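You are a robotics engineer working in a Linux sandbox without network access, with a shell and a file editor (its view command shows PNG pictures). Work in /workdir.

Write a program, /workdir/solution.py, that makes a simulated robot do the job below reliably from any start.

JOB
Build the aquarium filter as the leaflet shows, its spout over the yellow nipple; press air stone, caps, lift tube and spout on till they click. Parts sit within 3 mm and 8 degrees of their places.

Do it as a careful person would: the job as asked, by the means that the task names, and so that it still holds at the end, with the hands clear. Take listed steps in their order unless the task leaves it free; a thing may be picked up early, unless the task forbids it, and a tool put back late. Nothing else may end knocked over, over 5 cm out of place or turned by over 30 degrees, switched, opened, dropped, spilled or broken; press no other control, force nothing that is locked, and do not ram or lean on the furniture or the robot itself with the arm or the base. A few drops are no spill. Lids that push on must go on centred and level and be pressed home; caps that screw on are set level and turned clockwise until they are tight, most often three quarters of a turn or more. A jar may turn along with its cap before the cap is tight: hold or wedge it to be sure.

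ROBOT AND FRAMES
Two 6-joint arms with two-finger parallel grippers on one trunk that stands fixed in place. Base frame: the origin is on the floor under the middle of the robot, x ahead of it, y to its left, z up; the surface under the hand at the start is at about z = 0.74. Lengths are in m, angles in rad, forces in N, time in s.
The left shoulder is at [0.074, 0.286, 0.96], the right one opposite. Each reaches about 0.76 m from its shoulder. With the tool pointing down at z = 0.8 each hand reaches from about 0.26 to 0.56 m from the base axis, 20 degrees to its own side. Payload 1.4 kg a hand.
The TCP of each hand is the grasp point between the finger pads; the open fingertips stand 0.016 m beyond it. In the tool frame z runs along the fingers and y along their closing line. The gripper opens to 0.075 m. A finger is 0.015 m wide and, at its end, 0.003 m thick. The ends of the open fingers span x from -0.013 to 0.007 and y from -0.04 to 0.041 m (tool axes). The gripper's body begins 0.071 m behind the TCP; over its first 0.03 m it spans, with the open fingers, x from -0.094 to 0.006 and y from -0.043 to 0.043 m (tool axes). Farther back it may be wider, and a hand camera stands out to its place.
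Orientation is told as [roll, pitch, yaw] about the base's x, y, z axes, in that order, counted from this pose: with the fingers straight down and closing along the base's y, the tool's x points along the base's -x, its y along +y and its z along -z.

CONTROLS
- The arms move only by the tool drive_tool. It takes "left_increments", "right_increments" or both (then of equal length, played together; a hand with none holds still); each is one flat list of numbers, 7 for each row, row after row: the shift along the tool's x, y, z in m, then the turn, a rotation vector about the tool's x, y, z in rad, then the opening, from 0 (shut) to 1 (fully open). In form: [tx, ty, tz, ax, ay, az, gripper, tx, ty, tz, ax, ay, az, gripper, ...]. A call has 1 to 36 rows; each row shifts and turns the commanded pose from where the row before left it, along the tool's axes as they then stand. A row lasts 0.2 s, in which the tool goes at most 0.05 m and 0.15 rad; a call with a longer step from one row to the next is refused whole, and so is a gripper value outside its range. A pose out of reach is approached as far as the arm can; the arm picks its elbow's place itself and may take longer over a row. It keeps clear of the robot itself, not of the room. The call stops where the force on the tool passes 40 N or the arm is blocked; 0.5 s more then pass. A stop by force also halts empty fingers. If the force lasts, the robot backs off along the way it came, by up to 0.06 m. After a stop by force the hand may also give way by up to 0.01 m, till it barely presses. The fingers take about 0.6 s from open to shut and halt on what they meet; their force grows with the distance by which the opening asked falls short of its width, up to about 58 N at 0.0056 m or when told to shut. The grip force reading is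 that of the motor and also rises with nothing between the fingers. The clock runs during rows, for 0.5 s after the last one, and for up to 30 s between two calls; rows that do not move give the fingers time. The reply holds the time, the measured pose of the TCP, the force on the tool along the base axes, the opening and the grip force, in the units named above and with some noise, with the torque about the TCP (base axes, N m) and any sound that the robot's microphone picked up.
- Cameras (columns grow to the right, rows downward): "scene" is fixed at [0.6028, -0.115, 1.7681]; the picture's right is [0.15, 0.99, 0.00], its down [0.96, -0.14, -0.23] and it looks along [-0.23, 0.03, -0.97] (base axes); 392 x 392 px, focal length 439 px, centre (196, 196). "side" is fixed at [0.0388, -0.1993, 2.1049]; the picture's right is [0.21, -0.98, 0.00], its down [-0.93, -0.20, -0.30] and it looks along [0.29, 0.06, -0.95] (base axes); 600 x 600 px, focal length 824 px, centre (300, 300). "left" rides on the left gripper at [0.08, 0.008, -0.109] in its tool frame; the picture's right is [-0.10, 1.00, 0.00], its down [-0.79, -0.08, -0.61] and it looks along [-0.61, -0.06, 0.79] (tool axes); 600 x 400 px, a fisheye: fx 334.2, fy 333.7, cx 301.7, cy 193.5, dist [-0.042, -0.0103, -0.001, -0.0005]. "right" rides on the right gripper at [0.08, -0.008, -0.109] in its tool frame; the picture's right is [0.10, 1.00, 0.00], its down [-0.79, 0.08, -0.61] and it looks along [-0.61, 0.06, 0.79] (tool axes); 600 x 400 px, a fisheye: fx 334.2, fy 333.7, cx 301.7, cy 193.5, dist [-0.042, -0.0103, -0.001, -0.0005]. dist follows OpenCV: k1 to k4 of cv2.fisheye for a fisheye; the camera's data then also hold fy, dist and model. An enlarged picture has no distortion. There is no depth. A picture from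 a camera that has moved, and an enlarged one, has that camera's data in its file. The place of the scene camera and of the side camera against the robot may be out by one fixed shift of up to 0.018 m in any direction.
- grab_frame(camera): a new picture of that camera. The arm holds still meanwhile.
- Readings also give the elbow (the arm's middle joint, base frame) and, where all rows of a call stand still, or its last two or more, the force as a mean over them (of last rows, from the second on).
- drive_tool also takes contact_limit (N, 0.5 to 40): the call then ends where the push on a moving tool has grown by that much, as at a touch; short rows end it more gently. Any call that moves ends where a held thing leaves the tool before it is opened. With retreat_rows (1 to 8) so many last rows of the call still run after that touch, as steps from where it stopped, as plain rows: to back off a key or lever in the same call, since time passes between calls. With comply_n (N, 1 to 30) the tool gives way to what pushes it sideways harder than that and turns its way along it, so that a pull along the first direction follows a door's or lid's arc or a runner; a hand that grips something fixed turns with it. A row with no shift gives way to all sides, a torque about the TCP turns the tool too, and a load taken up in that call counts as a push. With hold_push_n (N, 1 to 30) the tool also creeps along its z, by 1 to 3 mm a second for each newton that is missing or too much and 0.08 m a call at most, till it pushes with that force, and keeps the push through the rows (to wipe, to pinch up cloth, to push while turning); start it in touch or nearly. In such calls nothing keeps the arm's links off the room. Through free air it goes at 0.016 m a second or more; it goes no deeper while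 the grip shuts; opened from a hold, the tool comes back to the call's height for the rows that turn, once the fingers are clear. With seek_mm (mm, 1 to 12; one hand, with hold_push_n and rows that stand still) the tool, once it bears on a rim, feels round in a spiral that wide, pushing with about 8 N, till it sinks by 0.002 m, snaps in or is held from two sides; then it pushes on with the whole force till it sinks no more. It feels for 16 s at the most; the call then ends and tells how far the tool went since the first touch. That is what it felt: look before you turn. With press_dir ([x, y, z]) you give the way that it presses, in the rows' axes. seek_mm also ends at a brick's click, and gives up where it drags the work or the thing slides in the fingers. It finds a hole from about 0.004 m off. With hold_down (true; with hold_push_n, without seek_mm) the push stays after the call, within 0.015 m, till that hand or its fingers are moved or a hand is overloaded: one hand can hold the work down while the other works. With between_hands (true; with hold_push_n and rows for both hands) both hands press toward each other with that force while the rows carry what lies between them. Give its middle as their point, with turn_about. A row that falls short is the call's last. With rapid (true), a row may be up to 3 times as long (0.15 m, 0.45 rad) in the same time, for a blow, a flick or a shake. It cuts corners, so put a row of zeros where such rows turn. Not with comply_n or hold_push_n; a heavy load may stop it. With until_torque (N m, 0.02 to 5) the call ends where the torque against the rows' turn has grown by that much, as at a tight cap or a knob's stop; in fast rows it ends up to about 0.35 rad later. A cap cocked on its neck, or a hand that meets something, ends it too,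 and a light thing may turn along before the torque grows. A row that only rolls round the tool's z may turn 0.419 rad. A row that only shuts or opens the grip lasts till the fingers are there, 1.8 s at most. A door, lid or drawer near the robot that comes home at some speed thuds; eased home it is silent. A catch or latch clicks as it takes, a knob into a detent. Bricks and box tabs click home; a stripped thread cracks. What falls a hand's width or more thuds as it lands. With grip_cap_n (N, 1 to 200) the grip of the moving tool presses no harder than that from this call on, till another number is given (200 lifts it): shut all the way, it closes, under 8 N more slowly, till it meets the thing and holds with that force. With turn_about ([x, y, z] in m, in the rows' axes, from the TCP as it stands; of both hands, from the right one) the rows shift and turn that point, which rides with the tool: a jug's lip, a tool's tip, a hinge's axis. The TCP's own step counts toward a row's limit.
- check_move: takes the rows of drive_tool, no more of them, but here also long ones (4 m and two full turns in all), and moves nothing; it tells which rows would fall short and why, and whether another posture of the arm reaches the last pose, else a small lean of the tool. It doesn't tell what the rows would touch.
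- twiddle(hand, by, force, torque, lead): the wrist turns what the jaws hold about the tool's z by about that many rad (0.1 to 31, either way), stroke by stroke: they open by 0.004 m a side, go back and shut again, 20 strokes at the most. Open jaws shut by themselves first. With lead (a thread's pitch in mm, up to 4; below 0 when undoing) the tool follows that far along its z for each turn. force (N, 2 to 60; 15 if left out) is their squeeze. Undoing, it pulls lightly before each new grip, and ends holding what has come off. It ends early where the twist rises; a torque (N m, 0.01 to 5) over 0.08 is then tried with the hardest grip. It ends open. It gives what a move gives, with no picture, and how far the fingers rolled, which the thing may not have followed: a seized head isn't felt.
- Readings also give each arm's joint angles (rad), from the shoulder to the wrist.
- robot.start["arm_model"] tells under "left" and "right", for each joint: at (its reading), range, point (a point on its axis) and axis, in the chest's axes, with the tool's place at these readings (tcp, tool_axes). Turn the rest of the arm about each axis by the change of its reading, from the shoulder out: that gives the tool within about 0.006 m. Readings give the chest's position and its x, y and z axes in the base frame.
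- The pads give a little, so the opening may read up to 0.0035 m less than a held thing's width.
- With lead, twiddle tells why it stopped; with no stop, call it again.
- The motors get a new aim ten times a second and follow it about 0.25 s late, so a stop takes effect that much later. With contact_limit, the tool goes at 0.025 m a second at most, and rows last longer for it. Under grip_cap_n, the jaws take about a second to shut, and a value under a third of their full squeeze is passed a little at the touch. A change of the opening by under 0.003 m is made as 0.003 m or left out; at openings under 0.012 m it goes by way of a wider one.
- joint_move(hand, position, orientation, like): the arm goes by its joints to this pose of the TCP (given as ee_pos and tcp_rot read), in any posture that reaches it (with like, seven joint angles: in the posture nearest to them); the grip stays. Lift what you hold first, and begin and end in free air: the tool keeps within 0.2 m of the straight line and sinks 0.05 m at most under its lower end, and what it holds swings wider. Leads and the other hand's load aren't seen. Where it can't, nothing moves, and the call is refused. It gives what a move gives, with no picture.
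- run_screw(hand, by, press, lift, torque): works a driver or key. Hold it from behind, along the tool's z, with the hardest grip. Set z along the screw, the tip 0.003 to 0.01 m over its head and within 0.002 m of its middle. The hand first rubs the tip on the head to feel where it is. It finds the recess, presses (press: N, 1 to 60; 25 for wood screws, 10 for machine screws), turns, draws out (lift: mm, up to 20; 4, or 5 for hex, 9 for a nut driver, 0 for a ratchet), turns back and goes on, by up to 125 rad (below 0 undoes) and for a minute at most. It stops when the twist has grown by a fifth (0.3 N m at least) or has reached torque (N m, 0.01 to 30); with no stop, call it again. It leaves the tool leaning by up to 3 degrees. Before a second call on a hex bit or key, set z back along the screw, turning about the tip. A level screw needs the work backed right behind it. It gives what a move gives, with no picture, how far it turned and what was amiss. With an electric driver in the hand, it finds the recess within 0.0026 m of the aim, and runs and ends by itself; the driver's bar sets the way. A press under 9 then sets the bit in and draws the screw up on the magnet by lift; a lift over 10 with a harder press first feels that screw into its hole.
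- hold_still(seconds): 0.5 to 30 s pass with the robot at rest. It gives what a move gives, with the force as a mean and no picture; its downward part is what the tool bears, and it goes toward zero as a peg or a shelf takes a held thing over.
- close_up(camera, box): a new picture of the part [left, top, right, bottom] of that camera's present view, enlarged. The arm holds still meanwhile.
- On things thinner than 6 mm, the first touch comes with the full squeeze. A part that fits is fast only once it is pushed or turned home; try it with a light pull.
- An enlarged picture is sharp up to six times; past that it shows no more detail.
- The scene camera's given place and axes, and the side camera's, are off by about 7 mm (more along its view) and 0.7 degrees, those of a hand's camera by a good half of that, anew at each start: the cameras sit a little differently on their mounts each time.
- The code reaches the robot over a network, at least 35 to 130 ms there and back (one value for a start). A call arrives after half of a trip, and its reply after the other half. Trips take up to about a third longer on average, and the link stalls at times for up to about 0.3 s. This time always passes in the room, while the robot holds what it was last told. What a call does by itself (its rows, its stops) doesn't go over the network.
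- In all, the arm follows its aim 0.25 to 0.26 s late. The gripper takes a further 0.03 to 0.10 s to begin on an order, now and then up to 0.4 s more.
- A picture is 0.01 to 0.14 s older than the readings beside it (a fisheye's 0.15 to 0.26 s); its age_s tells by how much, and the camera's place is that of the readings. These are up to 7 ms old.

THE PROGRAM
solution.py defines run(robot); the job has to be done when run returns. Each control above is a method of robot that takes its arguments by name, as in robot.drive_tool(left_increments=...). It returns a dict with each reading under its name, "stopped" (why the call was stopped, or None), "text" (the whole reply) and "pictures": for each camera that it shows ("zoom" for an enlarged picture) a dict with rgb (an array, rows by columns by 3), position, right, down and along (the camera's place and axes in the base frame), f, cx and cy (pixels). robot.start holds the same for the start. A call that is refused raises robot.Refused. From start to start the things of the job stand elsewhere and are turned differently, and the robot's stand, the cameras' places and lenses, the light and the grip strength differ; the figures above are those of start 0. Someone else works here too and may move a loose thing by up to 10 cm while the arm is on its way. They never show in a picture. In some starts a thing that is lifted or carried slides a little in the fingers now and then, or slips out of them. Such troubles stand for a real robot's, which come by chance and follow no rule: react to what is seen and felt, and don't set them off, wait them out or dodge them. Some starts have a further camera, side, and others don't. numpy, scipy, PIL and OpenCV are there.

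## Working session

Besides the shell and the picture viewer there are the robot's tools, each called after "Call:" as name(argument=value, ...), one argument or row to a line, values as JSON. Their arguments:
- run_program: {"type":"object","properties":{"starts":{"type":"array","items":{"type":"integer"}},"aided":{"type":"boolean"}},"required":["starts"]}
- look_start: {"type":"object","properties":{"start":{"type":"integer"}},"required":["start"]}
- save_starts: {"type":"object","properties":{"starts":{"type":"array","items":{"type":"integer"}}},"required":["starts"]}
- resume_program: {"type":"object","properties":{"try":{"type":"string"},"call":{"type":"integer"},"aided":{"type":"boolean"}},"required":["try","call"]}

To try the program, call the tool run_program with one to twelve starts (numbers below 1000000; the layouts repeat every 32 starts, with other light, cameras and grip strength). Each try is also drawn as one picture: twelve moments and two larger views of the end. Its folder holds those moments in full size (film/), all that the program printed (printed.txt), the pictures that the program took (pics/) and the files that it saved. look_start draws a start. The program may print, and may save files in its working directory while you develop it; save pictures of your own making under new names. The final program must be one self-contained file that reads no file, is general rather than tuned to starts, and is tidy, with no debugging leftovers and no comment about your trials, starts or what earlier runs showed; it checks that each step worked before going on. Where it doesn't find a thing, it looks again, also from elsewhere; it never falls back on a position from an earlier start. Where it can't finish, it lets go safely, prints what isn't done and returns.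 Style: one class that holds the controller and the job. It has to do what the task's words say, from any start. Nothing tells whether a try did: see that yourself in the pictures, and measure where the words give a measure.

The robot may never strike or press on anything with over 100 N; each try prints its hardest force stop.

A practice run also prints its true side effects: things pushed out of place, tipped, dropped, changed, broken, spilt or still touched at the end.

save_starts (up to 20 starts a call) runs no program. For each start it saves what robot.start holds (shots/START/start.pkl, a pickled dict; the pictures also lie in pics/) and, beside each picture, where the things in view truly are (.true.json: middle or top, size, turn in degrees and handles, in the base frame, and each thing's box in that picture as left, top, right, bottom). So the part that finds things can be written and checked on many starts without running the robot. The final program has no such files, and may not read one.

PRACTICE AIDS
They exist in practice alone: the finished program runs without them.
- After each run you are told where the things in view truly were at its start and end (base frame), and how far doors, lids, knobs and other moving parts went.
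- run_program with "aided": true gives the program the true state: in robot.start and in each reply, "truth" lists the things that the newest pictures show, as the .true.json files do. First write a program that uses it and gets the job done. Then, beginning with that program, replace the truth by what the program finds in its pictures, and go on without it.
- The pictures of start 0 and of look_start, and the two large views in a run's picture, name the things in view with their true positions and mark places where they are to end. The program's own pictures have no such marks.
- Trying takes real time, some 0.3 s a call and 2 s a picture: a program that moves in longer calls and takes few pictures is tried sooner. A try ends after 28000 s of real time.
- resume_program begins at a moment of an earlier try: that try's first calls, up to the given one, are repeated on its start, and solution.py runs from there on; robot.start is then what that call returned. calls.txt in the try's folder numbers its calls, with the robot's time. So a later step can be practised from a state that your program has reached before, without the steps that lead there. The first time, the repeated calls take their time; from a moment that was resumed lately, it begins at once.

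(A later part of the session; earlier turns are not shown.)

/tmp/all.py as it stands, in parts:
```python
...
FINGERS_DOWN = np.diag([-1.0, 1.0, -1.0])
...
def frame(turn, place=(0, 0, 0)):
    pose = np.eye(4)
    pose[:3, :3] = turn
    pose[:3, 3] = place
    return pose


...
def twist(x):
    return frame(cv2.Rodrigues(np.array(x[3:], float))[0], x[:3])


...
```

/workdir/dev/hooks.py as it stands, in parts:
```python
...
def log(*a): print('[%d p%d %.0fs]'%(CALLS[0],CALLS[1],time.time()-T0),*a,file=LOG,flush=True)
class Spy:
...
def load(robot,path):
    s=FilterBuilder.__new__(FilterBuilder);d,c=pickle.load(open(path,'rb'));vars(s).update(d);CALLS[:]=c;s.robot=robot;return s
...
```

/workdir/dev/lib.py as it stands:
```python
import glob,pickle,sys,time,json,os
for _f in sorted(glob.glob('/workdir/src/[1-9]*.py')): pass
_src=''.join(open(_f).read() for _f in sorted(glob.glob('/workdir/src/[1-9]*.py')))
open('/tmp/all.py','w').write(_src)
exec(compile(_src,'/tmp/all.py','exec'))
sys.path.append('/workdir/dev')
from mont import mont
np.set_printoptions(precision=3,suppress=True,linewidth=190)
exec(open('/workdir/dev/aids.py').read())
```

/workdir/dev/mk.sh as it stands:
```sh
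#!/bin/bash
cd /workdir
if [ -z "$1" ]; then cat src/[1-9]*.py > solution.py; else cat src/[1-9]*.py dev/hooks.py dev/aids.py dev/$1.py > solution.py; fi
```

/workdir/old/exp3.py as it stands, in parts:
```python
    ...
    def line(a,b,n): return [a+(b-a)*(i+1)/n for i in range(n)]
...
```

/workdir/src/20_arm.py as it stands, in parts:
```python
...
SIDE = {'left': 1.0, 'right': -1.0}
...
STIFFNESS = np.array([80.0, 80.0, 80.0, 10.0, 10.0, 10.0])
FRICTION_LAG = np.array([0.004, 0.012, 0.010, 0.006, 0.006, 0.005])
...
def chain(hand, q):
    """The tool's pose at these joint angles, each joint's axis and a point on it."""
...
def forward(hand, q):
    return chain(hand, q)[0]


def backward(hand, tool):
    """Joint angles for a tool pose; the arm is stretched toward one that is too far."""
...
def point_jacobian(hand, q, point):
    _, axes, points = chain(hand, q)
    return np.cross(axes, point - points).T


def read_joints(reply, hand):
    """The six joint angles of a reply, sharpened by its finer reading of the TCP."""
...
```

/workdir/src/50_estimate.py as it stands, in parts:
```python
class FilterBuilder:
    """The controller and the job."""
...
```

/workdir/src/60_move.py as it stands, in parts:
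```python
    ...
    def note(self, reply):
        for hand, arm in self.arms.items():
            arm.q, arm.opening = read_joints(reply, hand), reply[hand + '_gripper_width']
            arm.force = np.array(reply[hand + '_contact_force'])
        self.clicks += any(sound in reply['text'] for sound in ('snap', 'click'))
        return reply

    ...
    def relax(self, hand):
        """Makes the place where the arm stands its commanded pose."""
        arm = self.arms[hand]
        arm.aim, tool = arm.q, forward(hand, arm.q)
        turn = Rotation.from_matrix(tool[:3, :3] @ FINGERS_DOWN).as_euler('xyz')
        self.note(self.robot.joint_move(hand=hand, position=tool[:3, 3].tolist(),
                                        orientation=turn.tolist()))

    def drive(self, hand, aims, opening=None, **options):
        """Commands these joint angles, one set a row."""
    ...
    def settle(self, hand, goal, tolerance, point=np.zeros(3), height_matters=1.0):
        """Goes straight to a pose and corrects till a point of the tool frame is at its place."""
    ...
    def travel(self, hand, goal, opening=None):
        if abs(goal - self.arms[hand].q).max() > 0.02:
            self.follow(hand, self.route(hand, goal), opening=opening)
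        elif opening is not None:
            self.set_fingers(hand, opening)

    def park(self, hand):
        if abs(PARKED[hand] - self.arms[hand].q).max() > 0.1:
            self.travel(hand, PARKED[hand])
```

```bash
cd /workdir; d=$(ls -d runs/* | tail -1); wc $d/log.txt; head -130 $d/log.txt | cut -c1-170
```

```text
  412  5581 31244 runs/012_start0/log.txt
[42 p30 53s] left [ -1.7  -0.3  -1.1   2.8 -24.4   1.9   7.7   3.9   0.7  -1.5  25.1  24.2  -0.   -0.2  -0.1   1.1   0.9  -0.   -0.1   0.    0.   -0.1   0.2  -0.    0.   
   2.9  -3.8   4.4   1.2   1.4]
[57 p37 85s] right [-16.6  -0.9   0.2  -2.7 -11.1   1.7   6.7 -11.    5.1 -85.2   9.4 -12.2  -0.   -0.2   0.   -2.1   0.2   0.3  -0.2  -0.    0.   -0.4  -0.1   0.2   0.  
   0.4  -8.4  -0.6  -1.1  -1.4]
[57 p37 85s] CHECKPOINT air0
[57 p37 90s] PLAN air stone 6.921500659539596 right True tilts [4.6 5. ] 0
[59 p38 95s] look right [-3.9 -3.6  1.4] base:0.61/95%/32
[61 p39 97s] look right [-4.1 -1.5 -1. ] air :0.73/100%/12
[67 p39 102s]   settle tol 2.0 miss 0.3 in 6
[70 p39 104s]   settle tol 1.0 miss 0.7 in 3
[73 p40 109s] look right [-5.9 -2.6  0.2] *air :0.56/28%/0
[73 p40 109s] width 0.0133
[75 p41 114s] look right [-4.1 -1.   0.4] ring:0.48/62%/1 base:0.70/78%/28
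[76 p41 117s]   settle tol 3.0 miss 2.0 in 1
[80 p42 122s] look right [-2.3  1.1 -0. ] ring:0.49/35%/0 base:0.67/69%/16
[80 p42 122s] PLAN air stone 3.3128019906458643 left False tilts [24.4 64.9] 0.0
[83 p43 130s] look left [-1.2  1.1 -0.8] base:0.46/48%/14
[85 p44 132s] look left [-0.9  2.4 -2.2] air :0.83/100%/4
[87 p44 134s]   settle tol 2.0 miss 1.7 in 2
[92 p44 138s]   settle tol 1.0 miss 0.6 in 5
[95 p45 143s] look left [ 0.3  1.6 -1.4] *air :0.60/68%/22
[95 p45 143s] width 0.0133
[97 p46 153s] look left [-1.6 -1.1  2.8] blac:0.13/41%/778 cap:0.49/57%/2 *air :0.60/59%/10 lift:0.46/91%/2 base:0.55/73%/5
[97 p46 153s]     hover [ 5.2 -6.8 29.6] tilt [ 1.9 -0.5] F [ 0.4 -0.8  1.5] w 0.0133
[98 p46 155s]   settle tol 1.5 miss 1.1 in 1
[99 p47 157s] look left [1.1 0.8 0.5] ring:0.71/43%/2 cap:0.34/32%/7 *air :0.55/58%/6 base:0.62/40%/9
[99 p47 157s]     own [-1.4  2.8 16. ] tilt [-1.2 -0.2] F [1.9 0.6 1.4] w 0.0133
[101 p48 164s] look right [-0.3 -0.3 -0.5] *air :0.80/56%/0 base:0.68/80%/14
[102 p49 166s] look right [-1.4 -3.  -0.2] cup:0.78/38%/2 *air :0.76/62%/7 base:0.63/64%/5
[102 p49 166s]     other [-2.4  3.4 16.1] tilt [-1.4 -0.3] F [0.5 0.3 0.8] w 0.0133
[104 p49 170s]   settle tol 0.5 miss 0.4 in 2
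[104 p49 170s]     aligned [-0.2  0.2 11.4] tilt [0.1 0.1] F [ 3.2 -2.3 -2.1] w 0.0133
[105 p50 170s] ([(array([-1.,  0., 59.]), 0, [0.784, 0.813])], array([ 480., -110.,  740.]))
[106 p50 172s]     to 6 [ 1.5 -0.8  8.9] tilt [-0.6  0.3] F [-3.9  3.8  2.4] w 0.0133
[107 p50 173s]     to 4 [ 1.4 -1.   8.6] tilt [-0.4  0.3] F [-3.9  3.5  4. ] w 0.0133
[108 p51 175s] look right [-1.2 -3.7 -0.1] cup:0.76/32%/1 *air :0.77/61%/8 base:0.64/57%/4
[110 p51 179s]     press 2 [0.7 0.5 6.5] tilt [-0.1 -0.3] F [ 0.9 -1.3  1.9] w 0.0130
[111 p51 181s]     press 4 [0.4 0.1 6.7] tilt [-0.1 -0.3] F [ 0.9 -1.   2. ] w 0.0130
[112 p51 183s]     press 7 [-0.6 -0.8  5.6] tilt [ 0.1 -0.2] F [ 3.8 -4.5  3. ] w 0.0130
[113 p51 185s]     press 10 [-1.6 -1.4  4.2] tilt [ 0.4 -0.2] F [0.  0.9 8.2] w 0.0130
[114 p51 187s]     press 13 [-0.3 -3.6  7. ] tilt [0.1 0.3] F [ 1.7 -0.7 11.4] w 0.0130
[115 p51 189s]     press 16 [-1.3 -2.7  5.8] tilt [0.3 0.1] F [ 1.9 -0.1 14.7] w 0.0130
[116 p51 192s]     relaxed [-2.1  1.1  2.2] tilt [0.3 0.1] F [ 1.1  0.7 -0.3] w 0.0130
[119 p52 196s] look left [ 0.8 -1.4 -0.2] lift:0.44/90%/2 base:0.56/67%/0
[119 p52 196s]     placed [-0.2 -0.1  1.6] tilt [-0.6 -0.9] F [-0.9 -0.6 -2. ] w 0.0320
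[120 p53 196s] ([(array([ 0., -1., 50.]), 0, [0.775, 0.804])], array([ 479., -109.,  740.]))
[120 p53 196s] CHECKPOINT cup1
[120 p53 201s] PLAN cup 0.9954808270082628 left False tilts [44.8 44.9] 0.012
[123 p54 209s] look left [-0.8  1.2 -0. ] base:0.68/70%/187
[125 p55 211s] look left [-0.9 -0.3 -0.2] cup:0.55/92%/3
[127 p55 213s]   settle tol 2.0 miss 1.6 in 2
[128 p55 214s]   settle tol 1.0 miss 0.8 in 1
[131 p56 219s] look left [ 0.1 -0.  -0. ] *cup:0.70/79%/6
[131 p56 219s] width 0.0551
[133 p57 224s] look left [ 0.5 -0.1  0.4] *cup:0.70/82%/16 ring:0.38/49%/2 base:0.40/45%/108
[133 p57 224s]     hover [ -1.5   2.6 131.3] tilt [ 0.6 -0.2] F [ 2.7 -0.9  1.6] w 0.0551
[134 p57 226s]   settle tol 1.5 miss 1.0 in 1
[135 p58 227s] look left [ 0.1 -0.3 -0.1] *cup:0.62/79%/6 ring:0.29/47%/2 cap:0.95/100%/1 spou:0.77/53%/9 base:0.58/31%/467
[135 p58 227s]     own [  0.1  -1.5 125.1] tilt [-0.1  0.1] F [-2.2  2.4  0.7] w 0.0551
[141 p58 235s]   settle tol 1.0 miss 0.2 in 6
[141 p58 235s]     aligned [ -0.2  -0.1 120.5] tilt [0.1 0. ] F [ 3.3 -3.  -0.6] w 0.0551
[142 p58 236s]     to 116 [ -1.3  -0.8 117.4] tilt [ 0.1 -0.1] F [0.3 0.3 2.6] w 0.0551
[143 p58 238s]     to 112 [ -1.1   0.6 114.2] tilt [ 0. -0.] F [ 0.6 -0.9  1.4] w 0.0551
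[144 p58 240s]     to 109 [ -0.7   1.6 111.5] tilt [ 0.1 -0.1] F [-0.9 -0.7  1.9] w 0.0551
[145 p58 241s]     to 107 [ -1.6   2.3 103.2] tilt [ 0.6 -0.6] F [-3.4  2.9  0.4] w 0.0551
[146 p58 244s]     to 83 [-1.1  1.4 83.3] tilt [ 0.4 -0.7] F [ 1.4 -0.3  2.1] w 0.0551
[147 p58 246s]     to 63 [-0.9  1.4 62.2] tilt [ 0.4 -0.5] F [ 1.5 -0.6  2.1] w 0.0551
[148 p58 249s]     to 42 [-0.7  1.3 42.2] tilt [ 0.5 -0.6] F [1.  0.  1.5] w 0.0551
[149 p58 251s]     to 22 [-1.   1.2 24. ] tilt [ 0.4 -0.4] F [0.  0.3 1. ] w 0.0551
[150 p58 253s]     to 11 [-0.6  1.3 12.8] tilt [ 0.4 -0.4] F [0.7 0.8 1.7] w 0.0551
[153 p59 257s] look left [-0.6 -0.8  0.1] ring:0.19/37%/2 lift:0.48/93%/2 base:0.39/59%/169
[153 p59 257s]     placed [-0.3  1.1  0.3] tilt [ 0.2 -0.3] F [ 0.6 -0.9 -2.5] w 0.0741
[154 p60 257s] ([(array([ 3., 59., 40.]), 0, [0.762, 0.798])], array([ 477., -107.,  740.]))
[154 p60 257s] CHECKPOINT cup-1
[154 p60 266s] PLAN cup 1.1333163887641242 right False tilts [25.1 25. ] 0.0
[157 p61 276s] look right [ 1.  -1.1  0.2] cup:0.47/100%/74
[159 p62 278s] look right [ 2.1 -0.4  2.5] cup:0.48/100%/22
[161 p62 281s]   settle tol 2.0 miss 2.0 in 2
[163 p62 282s]   settle tol 1.0 miss 0.5 in 2
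[166 p63 287s] look right [ 0.1 -0.  -1.5] *cup:0.43/93%/15
[166 p63 287s] width 0.0551
[168 p64 293s] look right [ 0.6 -1.2 -0.7] *cup:0.55/91%/4 base:0.64/44%/11
[168 p64 293s]     hover [  2.5  -2.6 127.9] tilt [-0.2 -0.3] F [ 2.9 -0.7  1.1] w 0.0551
[170 p64 296s]   settle tol 1.5 miss 0.4 in 2
[171 p65 297s] look right [0.5 0.7 0.4] *cup:0.56/93%/16
[171 p65 297s]     own [ -0.4   0.8 126.6] tilt [ 0.1 -0.1] F [ 4.2 -1.4 -0.8] w 0.0551
[173 p65 300s]   settle tol 1.0 miss 0.4 in 2
[173 p65 300s]     aligned [ -0.6  -0.1 119.6] tilt [ 0.2 -0. ] F [ 5.9 -1.4 -1. ] w 0.0551
[174 p65 301s]     to 115 [  0.4  -0.1 114.8] tilt [-0.1  0.1] F [-0.5 -0.6  1. ] w 0.0551
[175 p65 303s]     to 110 [ -0.    0.2 110.5] tilt [ 0.1 -0. ] F [ 0.  -0.2  2. ] w 0.0551
[176 p65 304s]     to 105 [  0.1   0.2 107.2] tilt [ 0. -0.] F [-0.2 -0.8  1.8] w 0.0551
[177 p65 306s]     to 87 [ 0.5  0.3 87.7] tilt [ 0.1 -0. ] F [-0.5 -0.4  2.3] w 0.0551
[178 p65 309s]     to 68 [-0.7  0.  67.4] tilt [ 0.1 -0. ] F [ 0.2 -0.6  2. ] w 0.0551
[179 p65 311s]     to 47 [-0.5  0.  47. ] tilt [-0. -0.] F [ 0.3 -0.8  0.9] w 0.0551
[180 p65 314s]     to 27 [-0.   0.1 27.5] tilt [-0.2 -0. ] F [ 0.5 -0.2  0.4] w 0.0551
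[181 p65 317s]     to 8 [ 0.1 -0.1  7.6] tilt [-0.3 -0. ] F [ 0.7 -1.1  1.4] w 0.0551
[182 p65 319s]     to -1 [ 0.6 -0.1 -1. ] tilt [ 0. -0.] F [-1.9 -0.6  1. ] w 0.0551
[185 p66 322s] look right [ 0.3 -0.8 -0.4] base:0.59/59%/11
[185 p66 323s]     placed [-0.3  0.9  2.4] tilt [ 0.4 -0.1] F [-1.1  0.7 -1.6] w 0.0741
[186 p67 323s] ([(array([ 3., 59., 40.]), 0, [0.762, 0.798]), (array([ -3., -59.,  40.]), 0, [0.762, 0.798])], array([ 477., -107.,  740.]))
[186 p67 323s] CHECKPOINT ring1
[186 p67 332s] PLAN ring 1.8059874813123455 right False tilts [35.  34.9] 0.04
[188 p68 342s] look right [ 0.4 -0.5  0.5] 
[190 p69 344s] look right [ 0.1  0.4 -0.6] ring:0.64/100%/2
[196 p69 349s]   settle tol 2.0 miss 0.8 in 6
[202 p69 352s]   settle tol 1.0 miss 0.8 in 6
[205 p70 358s] look right [-0.4  0.2  0.4] *ring:0.84/68%/0
[205 p70 358s] width 0.0452
[207 p71 363s] look right [ 0.5 -1.1  0.2] *ring:0.59/77%/2 base:0.79/21%/2
[207 p71 363s]     hover [  0.8  -3.6 129.7] tilt [0.2 0.1] F [-0.4  0.1  1.2] w 0.0452
[210 p71 367s]   settle tol 1.5 miss 1.3 in 3
[211 p72 368s] look right [-0.5  0.9 -0.1] *ring:0.72/72%/0
[211 p72 368s]     own [ -2.    0.6 121.3] tilt [ 0.3 -0.1] F [ 0.8  0.9 -2.6] w 0.0452
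[218 p72 377s]   settle tol 1.0 miss 0.5 in 7
[218 p72 377s]     aligned [ -0.6  -0.  117.3] tilt [ 0.1 -0. ] F [-0.7 -0.3 -2.7] w 0.0452
[219 p72 379s]     to 112 [  0.8   0.9 113.7] tilt [-0.2 -0. ] F [-1.2  1.2  1.9] w 0.0452
[220 p72 380s]     to 109 [ -0.8  -0.1 106.1] tilt [0.3 0.2] F [-1.9  0.1  1.1] w 0.0452
[221 p72 382s]     to 101 [-0.4  0.4 98. ] tilt [0.5 0.2] F [-0.4  0.1  0.8] w 0.0452
[222 p72 385s]     to 78 [-0.7 -0.2 77.2] tilt [0.5 0.1] F [0.  0.6 2.1] w 0.0452
[223 p72 388s]     to 57 [-0.4 -0.6 54.8] tilt [0.5 0.2] F [0.7 1.  2. ] w 0.0452
[224 p72 391s]     to 39 [-0.9  0.6 37.2] tilt [0.4 0.2] F [1.7 2.  0.6] w 0.0452
[227 p73 395s] look right [ 0.3 -0.5 -0. ] base:0.75/38%/2
[227 p73 395s]     placed [0.2 0.2 0. ] tilt [-0.2  0.1] F [ 0.  -0.7 -2.7] w 0.0642
[228 p74 396s] ([(array([ 2., 60., 38.]), 0, [0.766, 0.791])], array([ 477., -107.,  740.]))
[228 p74 396s] CHECKPOINT ring-1
[228 p74 401s] PLAN ring 1.9457203560503535 right False tilts [25.  24.9] 0.04
[230 p75 408s] look right [ 2.9 -3.8 -2.2] base:0.63/31%/32
[232 p76 410s] look right [ 0.6  0.3 -1.1] ring:0.65/100%/4
[235 p76 412s]   settle tol 2.0 miss 1.4 in 3
[240 p76 416s]   settle tol 1.0 miss 1.0 in 5
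```

```bash
cd /workdir && d=runs/012_start0; grep -n -E "PLAN|width|placed|array|TEXT" $d/log.txt | sed -n '18,200p' | cut -c1-190; sed -n '/CHECKPOINT blac1/,/CHECKPOINT blac-1/p' $d/log.txt | cut -c1-150
```

```text
123:[227 p73 395s]     placed [0.2 0.2 0. ] tilt [-0.2  0.1] F [ 0.  -0.7 -2.7] w 0.0642
124:[228 p74 396s] ([(array([ 2., 60., 38.]), 0, [0.766, 0.791])], array([ 477., -107.,  740.]))
126:[228 p74 401s] PLAN ring 1.9457203560503535 right False tilts [25.  24.9] 0.04
132:[243 p77 421s] width 0.045
148:[260 p80 459s]     placed [ 0.5 -0.5  0. ] tilt [ 0.  -0.1] F [-1.  -0.5 -2. ] w 0.0640
149:[261 p81 459s] ([(array([ 2., 60., 38.]), 0, [0.766, 0.791]), (array([ -2., -60.,  38.]), 0, [0.766, 0.791])], array([ 477., -107.,  740.]))
151:[261 p81 461s] PLAN lid 1.8202181641864215 left False tilts [24.9 25. ] 0.016
157:[274 p84 479s] width 0.0551
171:[287 p87 512s]     placed [ 0.  -0.4 -0.2] tilt [ 0.9 -0.3] F [-1.9  1.3 -1.4] w 0.0741
172:[288 p88 512s] ([(array([ 2., 60., 59.]), 0, [0.792, 0.806])], array([ 477., -107.,  740.]))
174:[288 p88 515s] PLAN lid 1.5809111720443623 right False tilts [15. 15.] 0.016
180:[301 p91 537s] width 0.0551
197:[322 p94 581s]     placed [0.6 0.1 0.3] tilt [ 0.7 -0.2] F [ 2.8  1.1 -1.8] w 0.0741
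198:[323 p95 582s] ([(array([ 2., 60., 59.]), 0, [0.792, 0.806]), (array([ -2., -60.,  59.]), 0, [0.792, 0.806])], array([ 477., -107.,  740.]))
200:[323 p95 590s] PLAN black sponge 0.6271681350218005 right False tilts [35.  35.1] 0.0
206:[336 p98 615s] width 0.0325
219:[352 p101 665s]     placed [-0. -0.  0.] tilt [-0.  -0.1] F [-0.9  0.9 -1.6] w 0.0738
220:[353 p102 666s] ([], array([ 477., -107.,  740.]))
222:[353 p102 671s] PLAN black sponge 0.622033188304195 right False tilts [15.  15.1] 0.0
228:[362 p105 690s] width 0.0343
240:[374 p108 732s]     placed [-0.  0.  0.] tilt [ 0.1 -0.1] F [-1.1  0.2 -2.6] w 0.0736
241:[375 p109 732s] ([(array([  4., -60., 146.]), 25, [0.853, 0.919])], array([ 477., -107.,  740.]))
243:[375 p109 735s] PLAN blue sponge 1.0666891986381941 left False tilts [34.9 34.9] 0.004
249:[385 p112 755s] width 0.0338
260:[395 p115 793s]     placed [-0. -0.  0.] tilt [-0.  -0.2] F [-0.6  0.8 -2.8] w 0.0736
261:[396 p116 794s] ([], array([ 477., -107.,  740.]))
263:[396 p116 797s] PLAN blue sponge 1.0030428908010542 right False tilts [15.  15.1] 0.008
269:[406 p119 817s] width 0.0343
279:[429 p122 1068s]     placed [-0.  0.  0.] tilt [ 0.  -0.2] F [ 0.3 -0.5 -1.3] w 0.0733
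280:[430 p123 1068s] ([], array([ 477., -107.,  740.]))
282:[430 p123 1070s] PLAN cap 1.9690710228869388 right False tilts [15.  15.1] 0.0
288:[446 p126 1090s] width 0.0257
299:[463 p131 1130s] ([], array([ 477., -107.,  740.]))
309:[474 p132 1192s]    TEXT drive_tool None ['heard: snap']
313:[478 p133 1201s]     placed [-0.9 -0.6 -2.6] tilt [-0.3  0.4] F [-7.7 -4.7 -1.7] w 0.0447
314:[479 p134 1201s] ([], array([ 477., -107.,  740.]))
316:[479 p134 1202s] PLAN cap 2.0077177096461645 right False tilts [15. 15.] 0.0
322:[503 p137 1227s] width 0.026
333:[520 p142 1263s] ([], array([ 477., -107.,  740.]))
344:[532 p143 1339s]    TEXT drive_tool None ['heard: snap']
348:[536 p144 1352s]     placed [-0.3  0.4  0.8] tilt [ 0.3 -0.5] F [-0.6  0.3 -2.9] w 0.0447
349:[537 p145 1352s] ([], array([ 477., -107.,  740.]))
351:[537 p145 1358s] PLAN lift tube 2.7729666965651263 right False tilts [16.6 74.9] 0.0
357:[561 p148 1379s] width 0.0247
368:[579 p153 1480s] ([], array([ 477., -107.,  740.]))
378:[591 p155 1584s]     placed [ 0.  0. -0.] tilt [ 0.2 -0.2] F [ 0.9  0.5 -2.9] w 0.0434
379:[592 p156 1585s] ([], array([ 477., -107.,  740.]))
381:[592 p156 1585s] PLAN spout 7.010813811327292 right False tilts [26.5 65.2] 0.0
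387:[610 p159 1608s] width 0.0515
398:[633 p164 1964s] ([], array([ 477., -107.,  740.]))
409:[645 p165 2083s]    TEXT drive_tool None ['heard: thud']
411:[647 p166 2090s]     placed [0. 0. 0.] tilt [ 0.2 -0.2] F [-1.   1.1 -1.4] w 0.0702
412:[648 p167 2090s] ([], array([ 475., -107.,  740.]))
[323 p95 582s] CHECKPOINT blac1
[323 p95 590s] PLAN black sponge 0.6271681350218005 right False tilts [35.  35.1] 0.0
[325 p96 599s] look right [-0.3  0.7  0.1] base:0.70/40%/10
[327 p97 602s] look right [ 0.6 -0.8  0.3] blac:0.77/100%/2 base:0.65/15%/9
[329 p97 604s]   settle tol 2.0 miss 1.3 in 2
[333 p97 607s]   settle tol 1.0 miss 1.0 in 4
[336 p98 615s] look right [-0.5  0.5 -0.2] *blac:0.18/76%/35
[336 p98 615s] width 0.0325
[338 p99 622s] look right [ 0.4 -0.6  0.2] *blac:0.13/71%/1034
[338 p99 622s]     hover [-0.9 -2.  91. ] tilt [0.2 0.4] F [-5.9 -2.6 -0.5] w 0.0325
[340 p99 626s]   settle tol 1.5 miss 0.7 in 2
[341 p100 628s] look right [-0.4  0.5 -0.2] *blac:0.14/74%/3608
[341 p100 628s]     own [-0.1  0.2 83.9] tilt [-0.2 -0.2] F [ 0.4 -1.   1.1] w 0.0325
[345 p100 636s]   settle tol 1.0 miss 0.9 in 4
[345 p100 636s]     aligned [ 0.7 -0.4 78.3] tilt [-0.3  0. ] F [ 3.8  0.3 -1.4] w 0.0325
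[346 p100 638s]     to 73 [ 0.   2.3 75.5] tilt [-0.2 -0.3] F [ 0.3 -1.9  2.4] w 0.0325
[347 p100 643s]     to 70 [ 0.5  2.1 73.9] tilt [-0.1 -0.2] F [0.8 0.  1.9] w 0.0325
[348 p100 650s]     to 69 [ 1.1  1.6 72. ] tilt [-0.3 -0.4] F [ 1.1 -0.7  5. ] w 0.0325
[349 p100 658s]     to 67 [ 1.4  1.5 72. ] tilt [-0.3 -0.4] F [1.5 1.3 3.8] w 0.0325
[352 p101 665s] look right [ 0.2 -0.3 -0.1] +blac:0.13/61%/289
[352 p101 665s]     placed [-0. -0.  0.] tilt [-0.  -0.1] F [-0.9  0.9 -1.6] w 0.0738
[353 p102 666s] ([], array([ 477., -107.,  740.]))
[353 p102 666s] CHECKPOINT blac-1
```

View /workdir/runs/012_start0/film.png

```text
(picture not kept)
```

```bash
cd /workdir && cat dev/mont.py; ls runs/012_start0/pics | grep png | sed -n '100,125p' | tr '\n' ' '; sed -n '/CHECKPOINT cap1/,/CHECKPOINT cap-1/p' runs/012_start0/log.txt | sed -n '8,40p' | cut -c1-150; python3 - <<'E'
import cv2,numpy as np
ims=[cv2.resize(cv2.imread(f'/workdir/runs/012_start0/v{n:03d}.jpg'),(500,500)) for n in (97,98,112,114,49,58)]
cv2.imwrite('/tmp/m.jpg',np.vstack([np.hstack(ims[:3]),np.hstack(ims[3:])]))
E
```

```text
import sys,cv2,numpy as np
def mont(files,out,cols=3,scale=1.0,label=True):
    ims=[]
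    for f in files:
        im=cv2.imread(f) if isinstance(f,str) else f
        if scale!=1: im=cv2.resize(im,None,fx=scale,fy=scale,interpolation=cv2.INTER_AREA if scale<1 else cv2.INTER_CUBIC)
        if label and isinstance(f,str): cv2.putText(im,f[-28:],(3,12),0,0.4,(0,255,255),1)
        ims.append(im)
    h=max(i.shape[0] for i in ims);w=max(i.shape[1] for i in ims)
    rows=(len(ims)+cols-1)//cols
    M=np.zeros((rows*h,cols*w,3),np.uint8)
    for k,i in enumerate(ims):
        M[k//cols*h:k//cols*h+i.shape[0],k%cols*w:k%cols*w+i.shape[1]]=i
    cv2.imwrite(out,M)
if __name__=='__main__':
    mont(sys.argv[4:],sys.argv[1],int(sys.argv[2]),float(sys.argv[3]))
361_right.png 363_zoom.png 373_zoom.png 375_right.png 378_zoom.png 389_right.png 390_scene.png 392_right.png 394_zoom.png 399_zoom.png 401_right.png 404_zoom.png 412_right.png 413_scene.png 416_left.png 418_zoom.png 423_zoom.png 425_left.png 427_zoom.png 434_left.png 435_scene.png 438_right.png 440_zoom.png 445_zoom.png 447_right.png 457_zoom.png [446 p126 1090s] width 0.0257
[448 p127 1095s] look right [-3.6 -0.6  1.7] +cup:0.49/41%/4 +lid:0.57/41%/129 +blac:0.11/54%/48 +blue:0.10/81%/2247 +blue:0.04/62%/673 *cap:0.72/59%/
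[448 p127 1095s]     hover [-7.7 -4.5 29.1] tilt [1.  0.4] F [-6.9 -3.5 -2.6] w 0.0257
[450 p127 1099s]   settle tol 1.5 miss 1.0 in 2
[451 p128 1101s] look right [ 1.6  0.2 -0.7] +blue:0.09/67%/5945 *cap:0.77/52%/1
[451 p128 1101s]     own [ 2.  -0.1 17.9] tilt [ 0.  -0.4] F [5.7 4.2 1. ] w 0.0257
[453 p129 1110s] look left [-0.5 -0.2 -0.6] +lid:0.40/41%/5 +blac:0.12/43%/4 +blue:0.08/77%/100 +cup:0.50/32%/1 +blue:0.11/56%/94 *cap:0.60/48%/2 +air
[454 p130 1112s] look left [-0.   0.  -0.2] +blue:0.05/82%/805 +blue:0.03/40%/648 *cap:0.76/53%/9 spou:0.64/30%/8
[454 p130 1112s]     other [ 0.5 -1.2 19.1] tilt [-0.2 -0.2] F [ 6.5  3.8 -0.1] w 0.0257
[462 p130 1129s]   settle tol 0.5 miss 2.6 in 8
[462 p130 1129s]     aligned [-1.7 -1.8 13.4] tilt [0.6 0.1] F [-7.1 -3.  -2.4] w 0.0257
[463 p131 1130s] ([], array([ 477., -107.,  740.]))
[464 p131 1132s]     to 8 [ 0.1 -1.   8.6] tilt [ 0.3 -0.4] F [6.9 3.9 0.1] w 0.0257
[465 p131 1137s]     to 4 [ 0.7 -1.1  1.9] tilt [ 0.  -0.2] F [ 0.7 -0.2  3.4] w 0.0257
[466 p131 1143s]     to -1 [ 1.  -0.9  1.7] tilt [-0.1 -0.3] F [ 0.9 -1.1  5.2] w 0.0257
[467 p132 1145s] look left [ 0.  -0.1  0. ] +blue:0.06/78%/177 +blue:0.05/40%/1881 *cap:0.73/51%/5
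[469 p132 1162s]     press 2 [1.1 0.1 2.9] tilt [-0.3 -0.3] F [3.8 1.7 4.7] w 0.0255
[470 p132 1167s]     press 4 [ 1.4 -0.1  3.2] tilt [-0.4 -0.5] F [5.3 3.1 7.6] w 0.0255
[471 p132 1174s]     press 7 [ 1.4 -0.   3.6] tilt [-0.6 -0.4] F [-2.4 -1.7  7.8] w 0.0255
[472 p132 1181s]     press 10 [1.6 0.1 4.2] tilt [-0.9 -0.7] F [-5.1 -2.5  8.5] w 0.0255
[473 p132 1188s]     press 13 [2.  0.2 4.2] tilt [-1.1 -0.7] F [ 3.6  1.9 15.1] w 0.0255
[474 p132 1192s]    TEXT drive_tool None ['heard: snap']
[474 p132 1192s]     press 16 [ 2.  -0.1  4.1] tilt [-1.1 -0.7] F [ 2.9  1.  16.7] w 0.0255
[475 p132 1197s]     relaxed [ 1.2 -0.3  1.8] tilt [-1.  -0.5] F [5.1 2.4 3.4] w 0.0255
[478 p133 1201s] look right [-0.2 -0.1 -2.4] +blac:0.09/55%/44 +blue:0.12/77%/1843 +blue:0.05/48%/376 +air :0.10/33%/146
[478 p133 1201s]     placed [-0.9 -0.6 -2.6] tilt [-0.3  0.4] F [-7.7 -4.7 -1.7] w 0.0447
[479 p134 1201s] ([], array([ 477., -107.,  740.]))
[479 p134 1201s] CHECKPOINT cap-1
```

View /tmp/m.jpg

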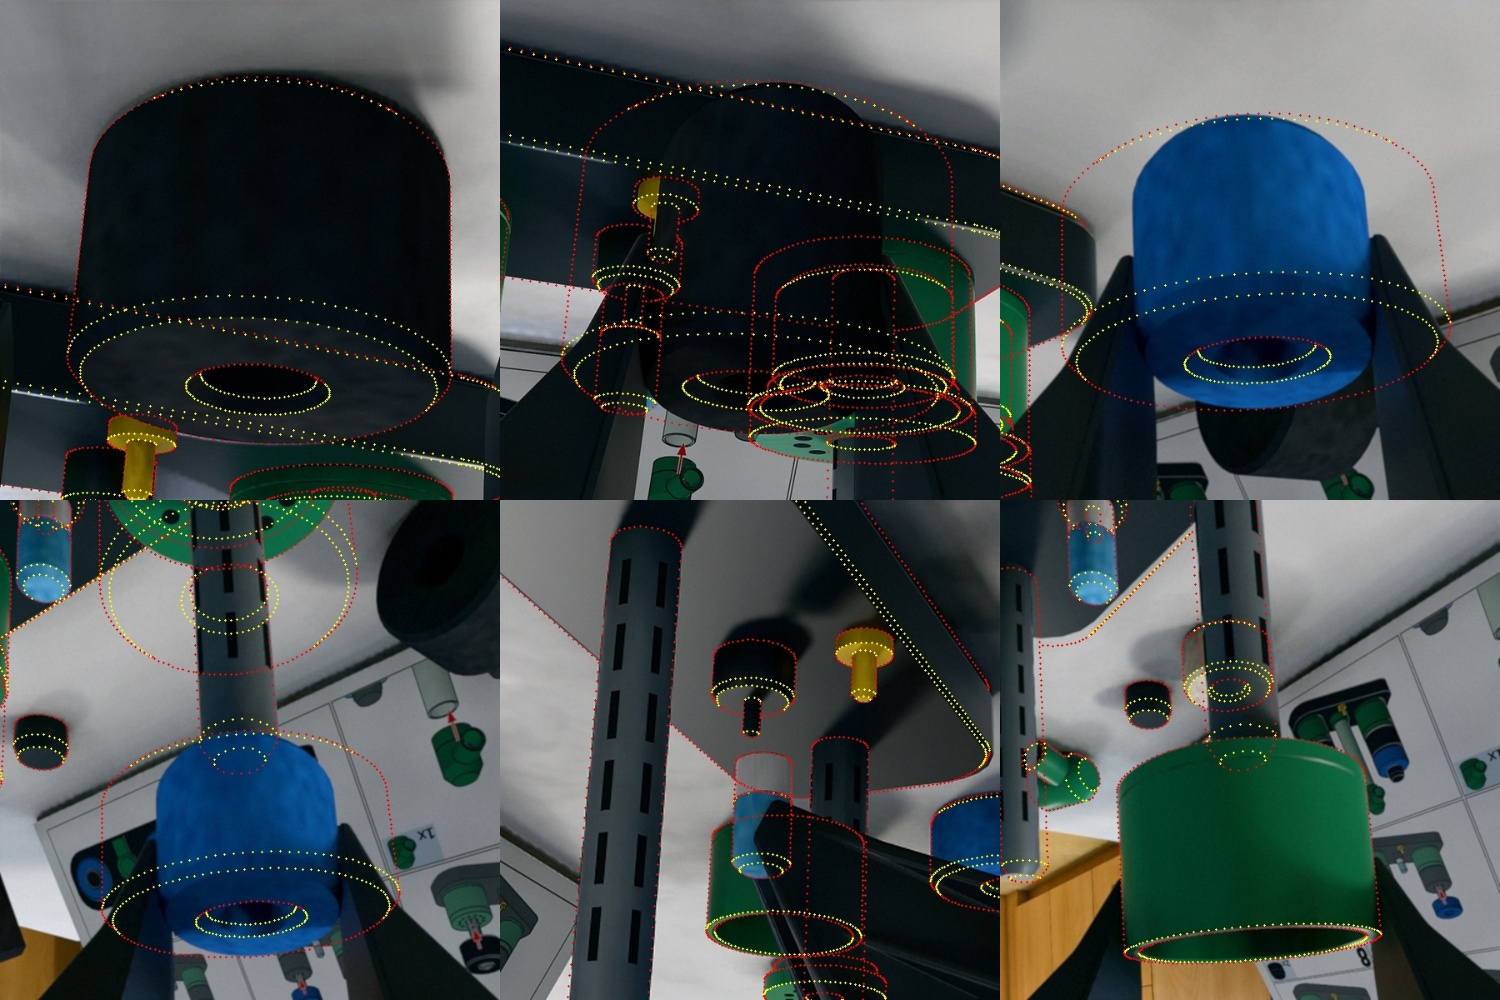

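```bash
cd /workdir && cat > dev/plot.py <<'E'
def plot(series,path,W=300,H=220):
    rows=[]
    for row in series:
        ims=[]
        for name,x,y,c in row:
            im=np.full((H,W,3),255,np.uint8);x0,x1,y0,y1=x.min(),x.max(),y.min(),y.max()
            px=lambda a,b:(int(10+(a-x0)/(x1-x0+1e-9)*(W-20)),int(H-10-(b-y0)/(y1-y0+1e-9)*(H-40)))
            cv2.line(im,px(0,y0),px(0,y1),(200,200,200));cv2.line(im,px(x0,0),px(x1,0),(200,200,200))
            for a,b,k in zip(x,y,c): cv2.circle(im,px(a,b),2,(0,0,255) if k>0 else (255,0,0),-1)
            cv2.putText(im,'%s x %.1f..%.1f y %.1f..%.1f'%(name,x0,x1,y0,y1),(3,14),0,.42,(0,0,0));cv2.rectangle(im,(0,0),(W-1,H-1),(0,0,0));ims.append(im)
        rows.append(np.hstack(ims))
    cv2.imwrite(path,np.vstack(rows))
def replies(d):
    R=[];f=open(d+'/replies.pkl','rb')
    try:
        while 1: R.append(pickle.load(f))
    except EOFError: return R
def moves(d,h):
    out=[];T=None
    for n,name,k,r in replies(d):
        if name=='joint_move' and k['hand']==h: T=frame(Rotation.from_euler('xyz',k['orientation']).as_matrix()@FINGERS_DOWN,k['position'])
        if name=='drive_tool' and h+'_increments' in k:
            A=[backward(h,T)]
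            for row in np.reshape(k[h+'_increments'],(-1,7)): T=T@twist(row[:6]);A.append(backward(h,T))
            out.append(Record(n=n,A=np.array(A),q0=q,q1=read_joints(r,h),F=r[h+'_contact_force'],r=r))
        if 'time' in r: q=read_joints(r,h)
    return out
E
cat > /tmp/t.py <<'E'
exec(open('/workdir/dev/lib.py').read());exec(open('dev/plot.py').read())
import re
d='runs/012_start0';calls=set()
for l in open(d+'/log.txt'):
    m=re.match(r'\[(\d+) .*settle.* in (\d+)',l)
    if m: calls|=set(range(int(m[1])-int(m[2])+1,int(m[1])+1))
M=[m for m in moves(d,'right') if m.n in calls]
X=np.array([m.A[-1]-m.q0 for m in M])*1e3;Y=np.array([m.q1-m.q0 for m in M])*1e3;L=np.array([m.A[0]-m.q0 for m in M])*1e3
S=[('q%d'%(j+1),X[g,j],Y[g,j],L[g,j]) for j in range(6) for g in [abs(X[:,j])<(40 if j in(1,2,3) else 25)]]
plot([S[:3],S[3:]],'/tmp/err.png',500,380)
np.set_printoptions(precision=0)
for m in M:
    if 455<=m.n<=462 or 212<=m.n<=218: print(m.n,'dA',(m.A[-1]-m.A[0])*1e3,'dq',(m.q1-m.q0)*1e3,'lead',(m.A[-1]-m.q1)*1e3,m.q1[2].round(2))
E
python3 /tmp/t.py
```

```text
212 dA [-17.  40.  22. -18.   0. -14.] dq [-10.   2.   9. -19.   1.  -7.] lead [-1. 19.  2. -8.  4. -1.] 1.5
213 dA [15.  2.  1. -0.  0. 12.] dq [ 7.  6.  3. -3.  2.  5.] lead [ 8. 14. -0. -5.  2.  6.] 1.5
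214 dA [  1. -37. -12.  15. -12.   0.] dq [  0. -10.   2.   7.  -9.   0.] lead [  8. -13. -15.   3.  -1.   6.] 1.51
215 dA [  1.  36.  -2. -15.  12.   0.] dq [ 3.  9. -3. -4.  6.  2.] lead [  6.  15. -14.  -8.   5.   5.] 1.5
216 dA [-15.  -1.  -1.  -0.   1. -11.] dq [-5.  4. -1.  1. -0.  0.] lead [ -4.  10. -14.  -9.   6.  -6.] 1.5
217 dA [ -1. -32.  -1.  -0.   1.  -2.] dq [-0. -2. -1. -3.  0. -2.] lead [ -5. -20. -14.  -6.   6.  -6.] 1.5
218 dA [-1. -2. -0. 13.  1.  0.] dq [-2. -5.  0.  3.  1. -2.] lead [ -4. -16. -15.   4.   6.  -3.] 1.5
455 dA [ 12.  49.   3.  -9. -21.  14.] dq [  8.  11.  15. -14.  -5.   7.] lead [ 2. 15. -7.  6. -8.  0.] 0.8
456 dA [-13. -42. -19.  20.   1. -13.] dq [ -4.  -8. -20.  23.   2.  -0.] lead [ -7. -19.  -6.   3. -10. -13.] 0.78
457 dA [ -2.  40.  12. -15.   1.  -2.] dq [-2. 12.  1. -8. -2. -8.] lead [-6.  9.  5. -4. -7. -8.] 0.78
458 dA [ -0. -38.   2.  -3.   0.  14.] dq [ -2. -10.  12. -11.  -0.   1.] lead [ -5. -19.  -4.   4.  -6.   6.] 0.79
459 dA [ 14.   1. -12.  11.   1.   2.] dq [ 4. -9.  0.  0. -1.  6.] lead [  5.  -9. -17.  14.  -4.   2.] 0.79
460 dA [  1.  33.  -4.   3.  16. -15.] dq [ 5. -3. 10. -3.  7. -2.] lead [  1.  27. -31.  20.   4. -11.] 0.8
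461 dA [-15.   7.  -8.   3. -18.   0.] dq [-4.  5. -5.  7. -5. -2.] lead [-10.  29. -35.  16.  -8.  -9.] 0.8
462 dA [-2.  4. -4.  1.  0.  0.] dq [-6.  9. -3.  1. -0. -3.] lead [ -6.  24. -36.  16.  -8.  -6.] 0.79
```

View /tmp/err.png

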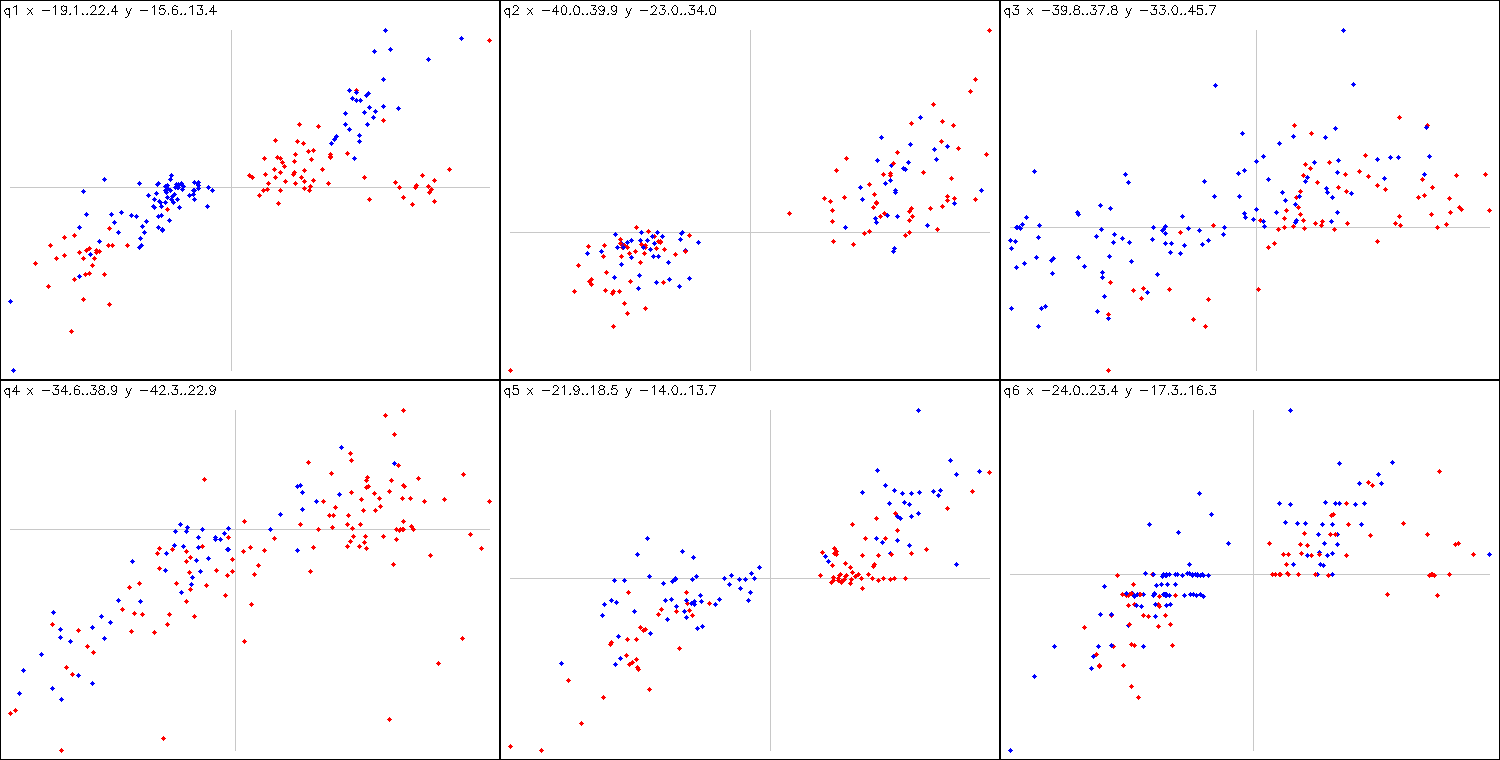

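```bash
cd /workdir && cat > /tmp/t.py <<'E'
exec(open('/workdir/dev/lib.py').read());exec(open('dev/plot.py').read())
d='runs/012_start0';h='right';M=[m for m in moves(d,h) if m.n<466]
L=np.array([m.A[-1]-m.q1 for m in M])*1e3;W=[]
for m in M:
    T,ax,pt=chain(h,m.q1);W.append(-(point_jacobian(h,m.q1,T[:3,3]).T@m.F+ax@m.r[h+'_ft_torque'])/STIFFNESS*1e3)
W=np.array(W);n=np.array([m.n for m in M])*1.;dq=np.array([m.q1-m.q0 for m in M]);g=abs(L).max(1)<45
plot([[('q%d lead vs wrench'%(j+1),L[g,j],W[g,j],dq[g,j]) for j in range(3)],[('q%d diff vs n'%(j+1),n[g],(L-W)[g,j],dq[g,j]) for j in range(3)],[('q%d lead vs n'%(j+1),n[g],L[g,j],dq[g,j]) for j in(0,4,5)]],'/tmp/err.png',560,300)
E
python3 /tmp/t.py
```

```text
(no output)
```

View /tmp/err.png

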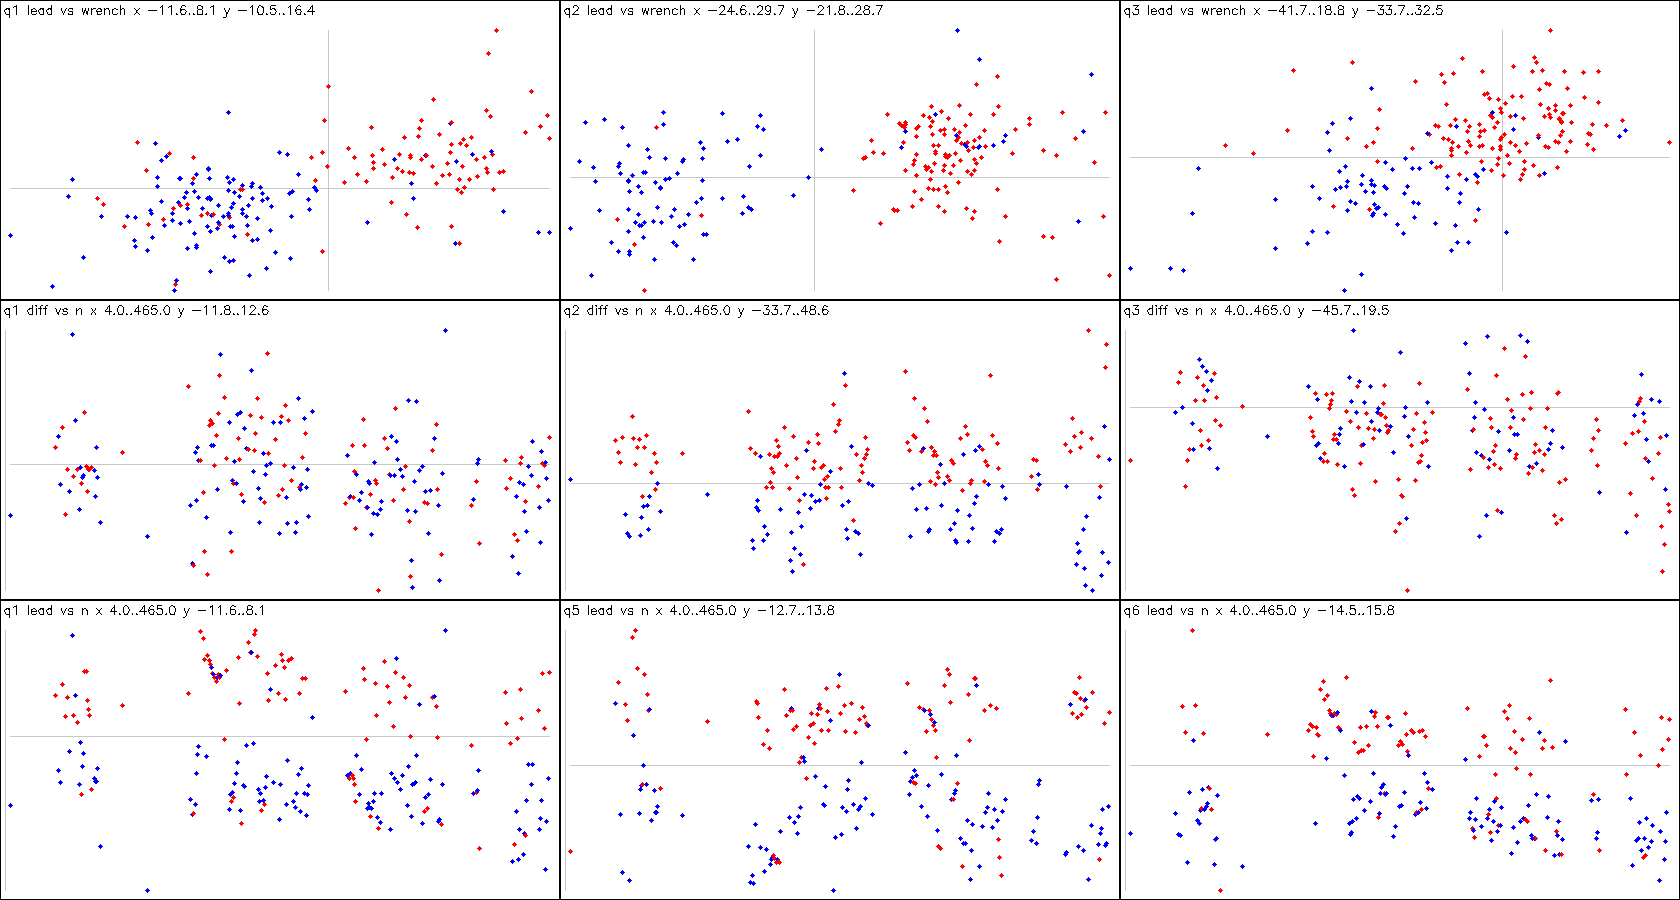

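```bash
cd /workdir && cat > dev/x4.py <<'E'
def run(robot):
    robot=Spy(robot);B=FilterBuilder(robot);h='right';arm=B.arms[h];np.set_printoptions(precision=1)
    for x in SIDE: B.relax(x)
    B.park('left');q0=np.array([.4,.55,1.35,1.0,.1,.3]);B.travel(h,q0);P0=forward(h,q0)[:3,3]
    def rep(t): log(t,'aim',((arm.aim-q0)*1e3).round(),'q',((arm.q-q0)*1e3).round(),(forward(h,arm.q)[:3,3]-P0)*1e3)
    rep('arrive')
    for i in range(3): B.note(robot.hold_still(seconds=1));rep('hold')
    for i in range(5): B.drive(h,[arm.aim]*2);rep('zero')
    for j in(0,1):
        L=[]
        for s in [1]*10+[-1]*14: B.drive(h,[arm.aim+np.eye(6)[j]*s*.0015*(1+j)]);L.append((arm.q-q0)*1e3)
        log('ramp',j,'\n',np.array(L).T[:4].round(1))
    rng=np.random.default_rng(0)
    for n,rep_ in((12,1),(8,2)):
      for i in range(5):
        B.drive(h,[q0+rng.choice([-.03,.03],6)]*2)
        B.drive(h,[q0+(-1)**k*a*FRICTION_LAG for k,a in enumerate(np.linspace(2.2,.5,n)) for _ in range(rep_)]+[q0]);rep('dither%d'%rep_)
E
dev/mk.sh x4
```

```text
(no output)
```

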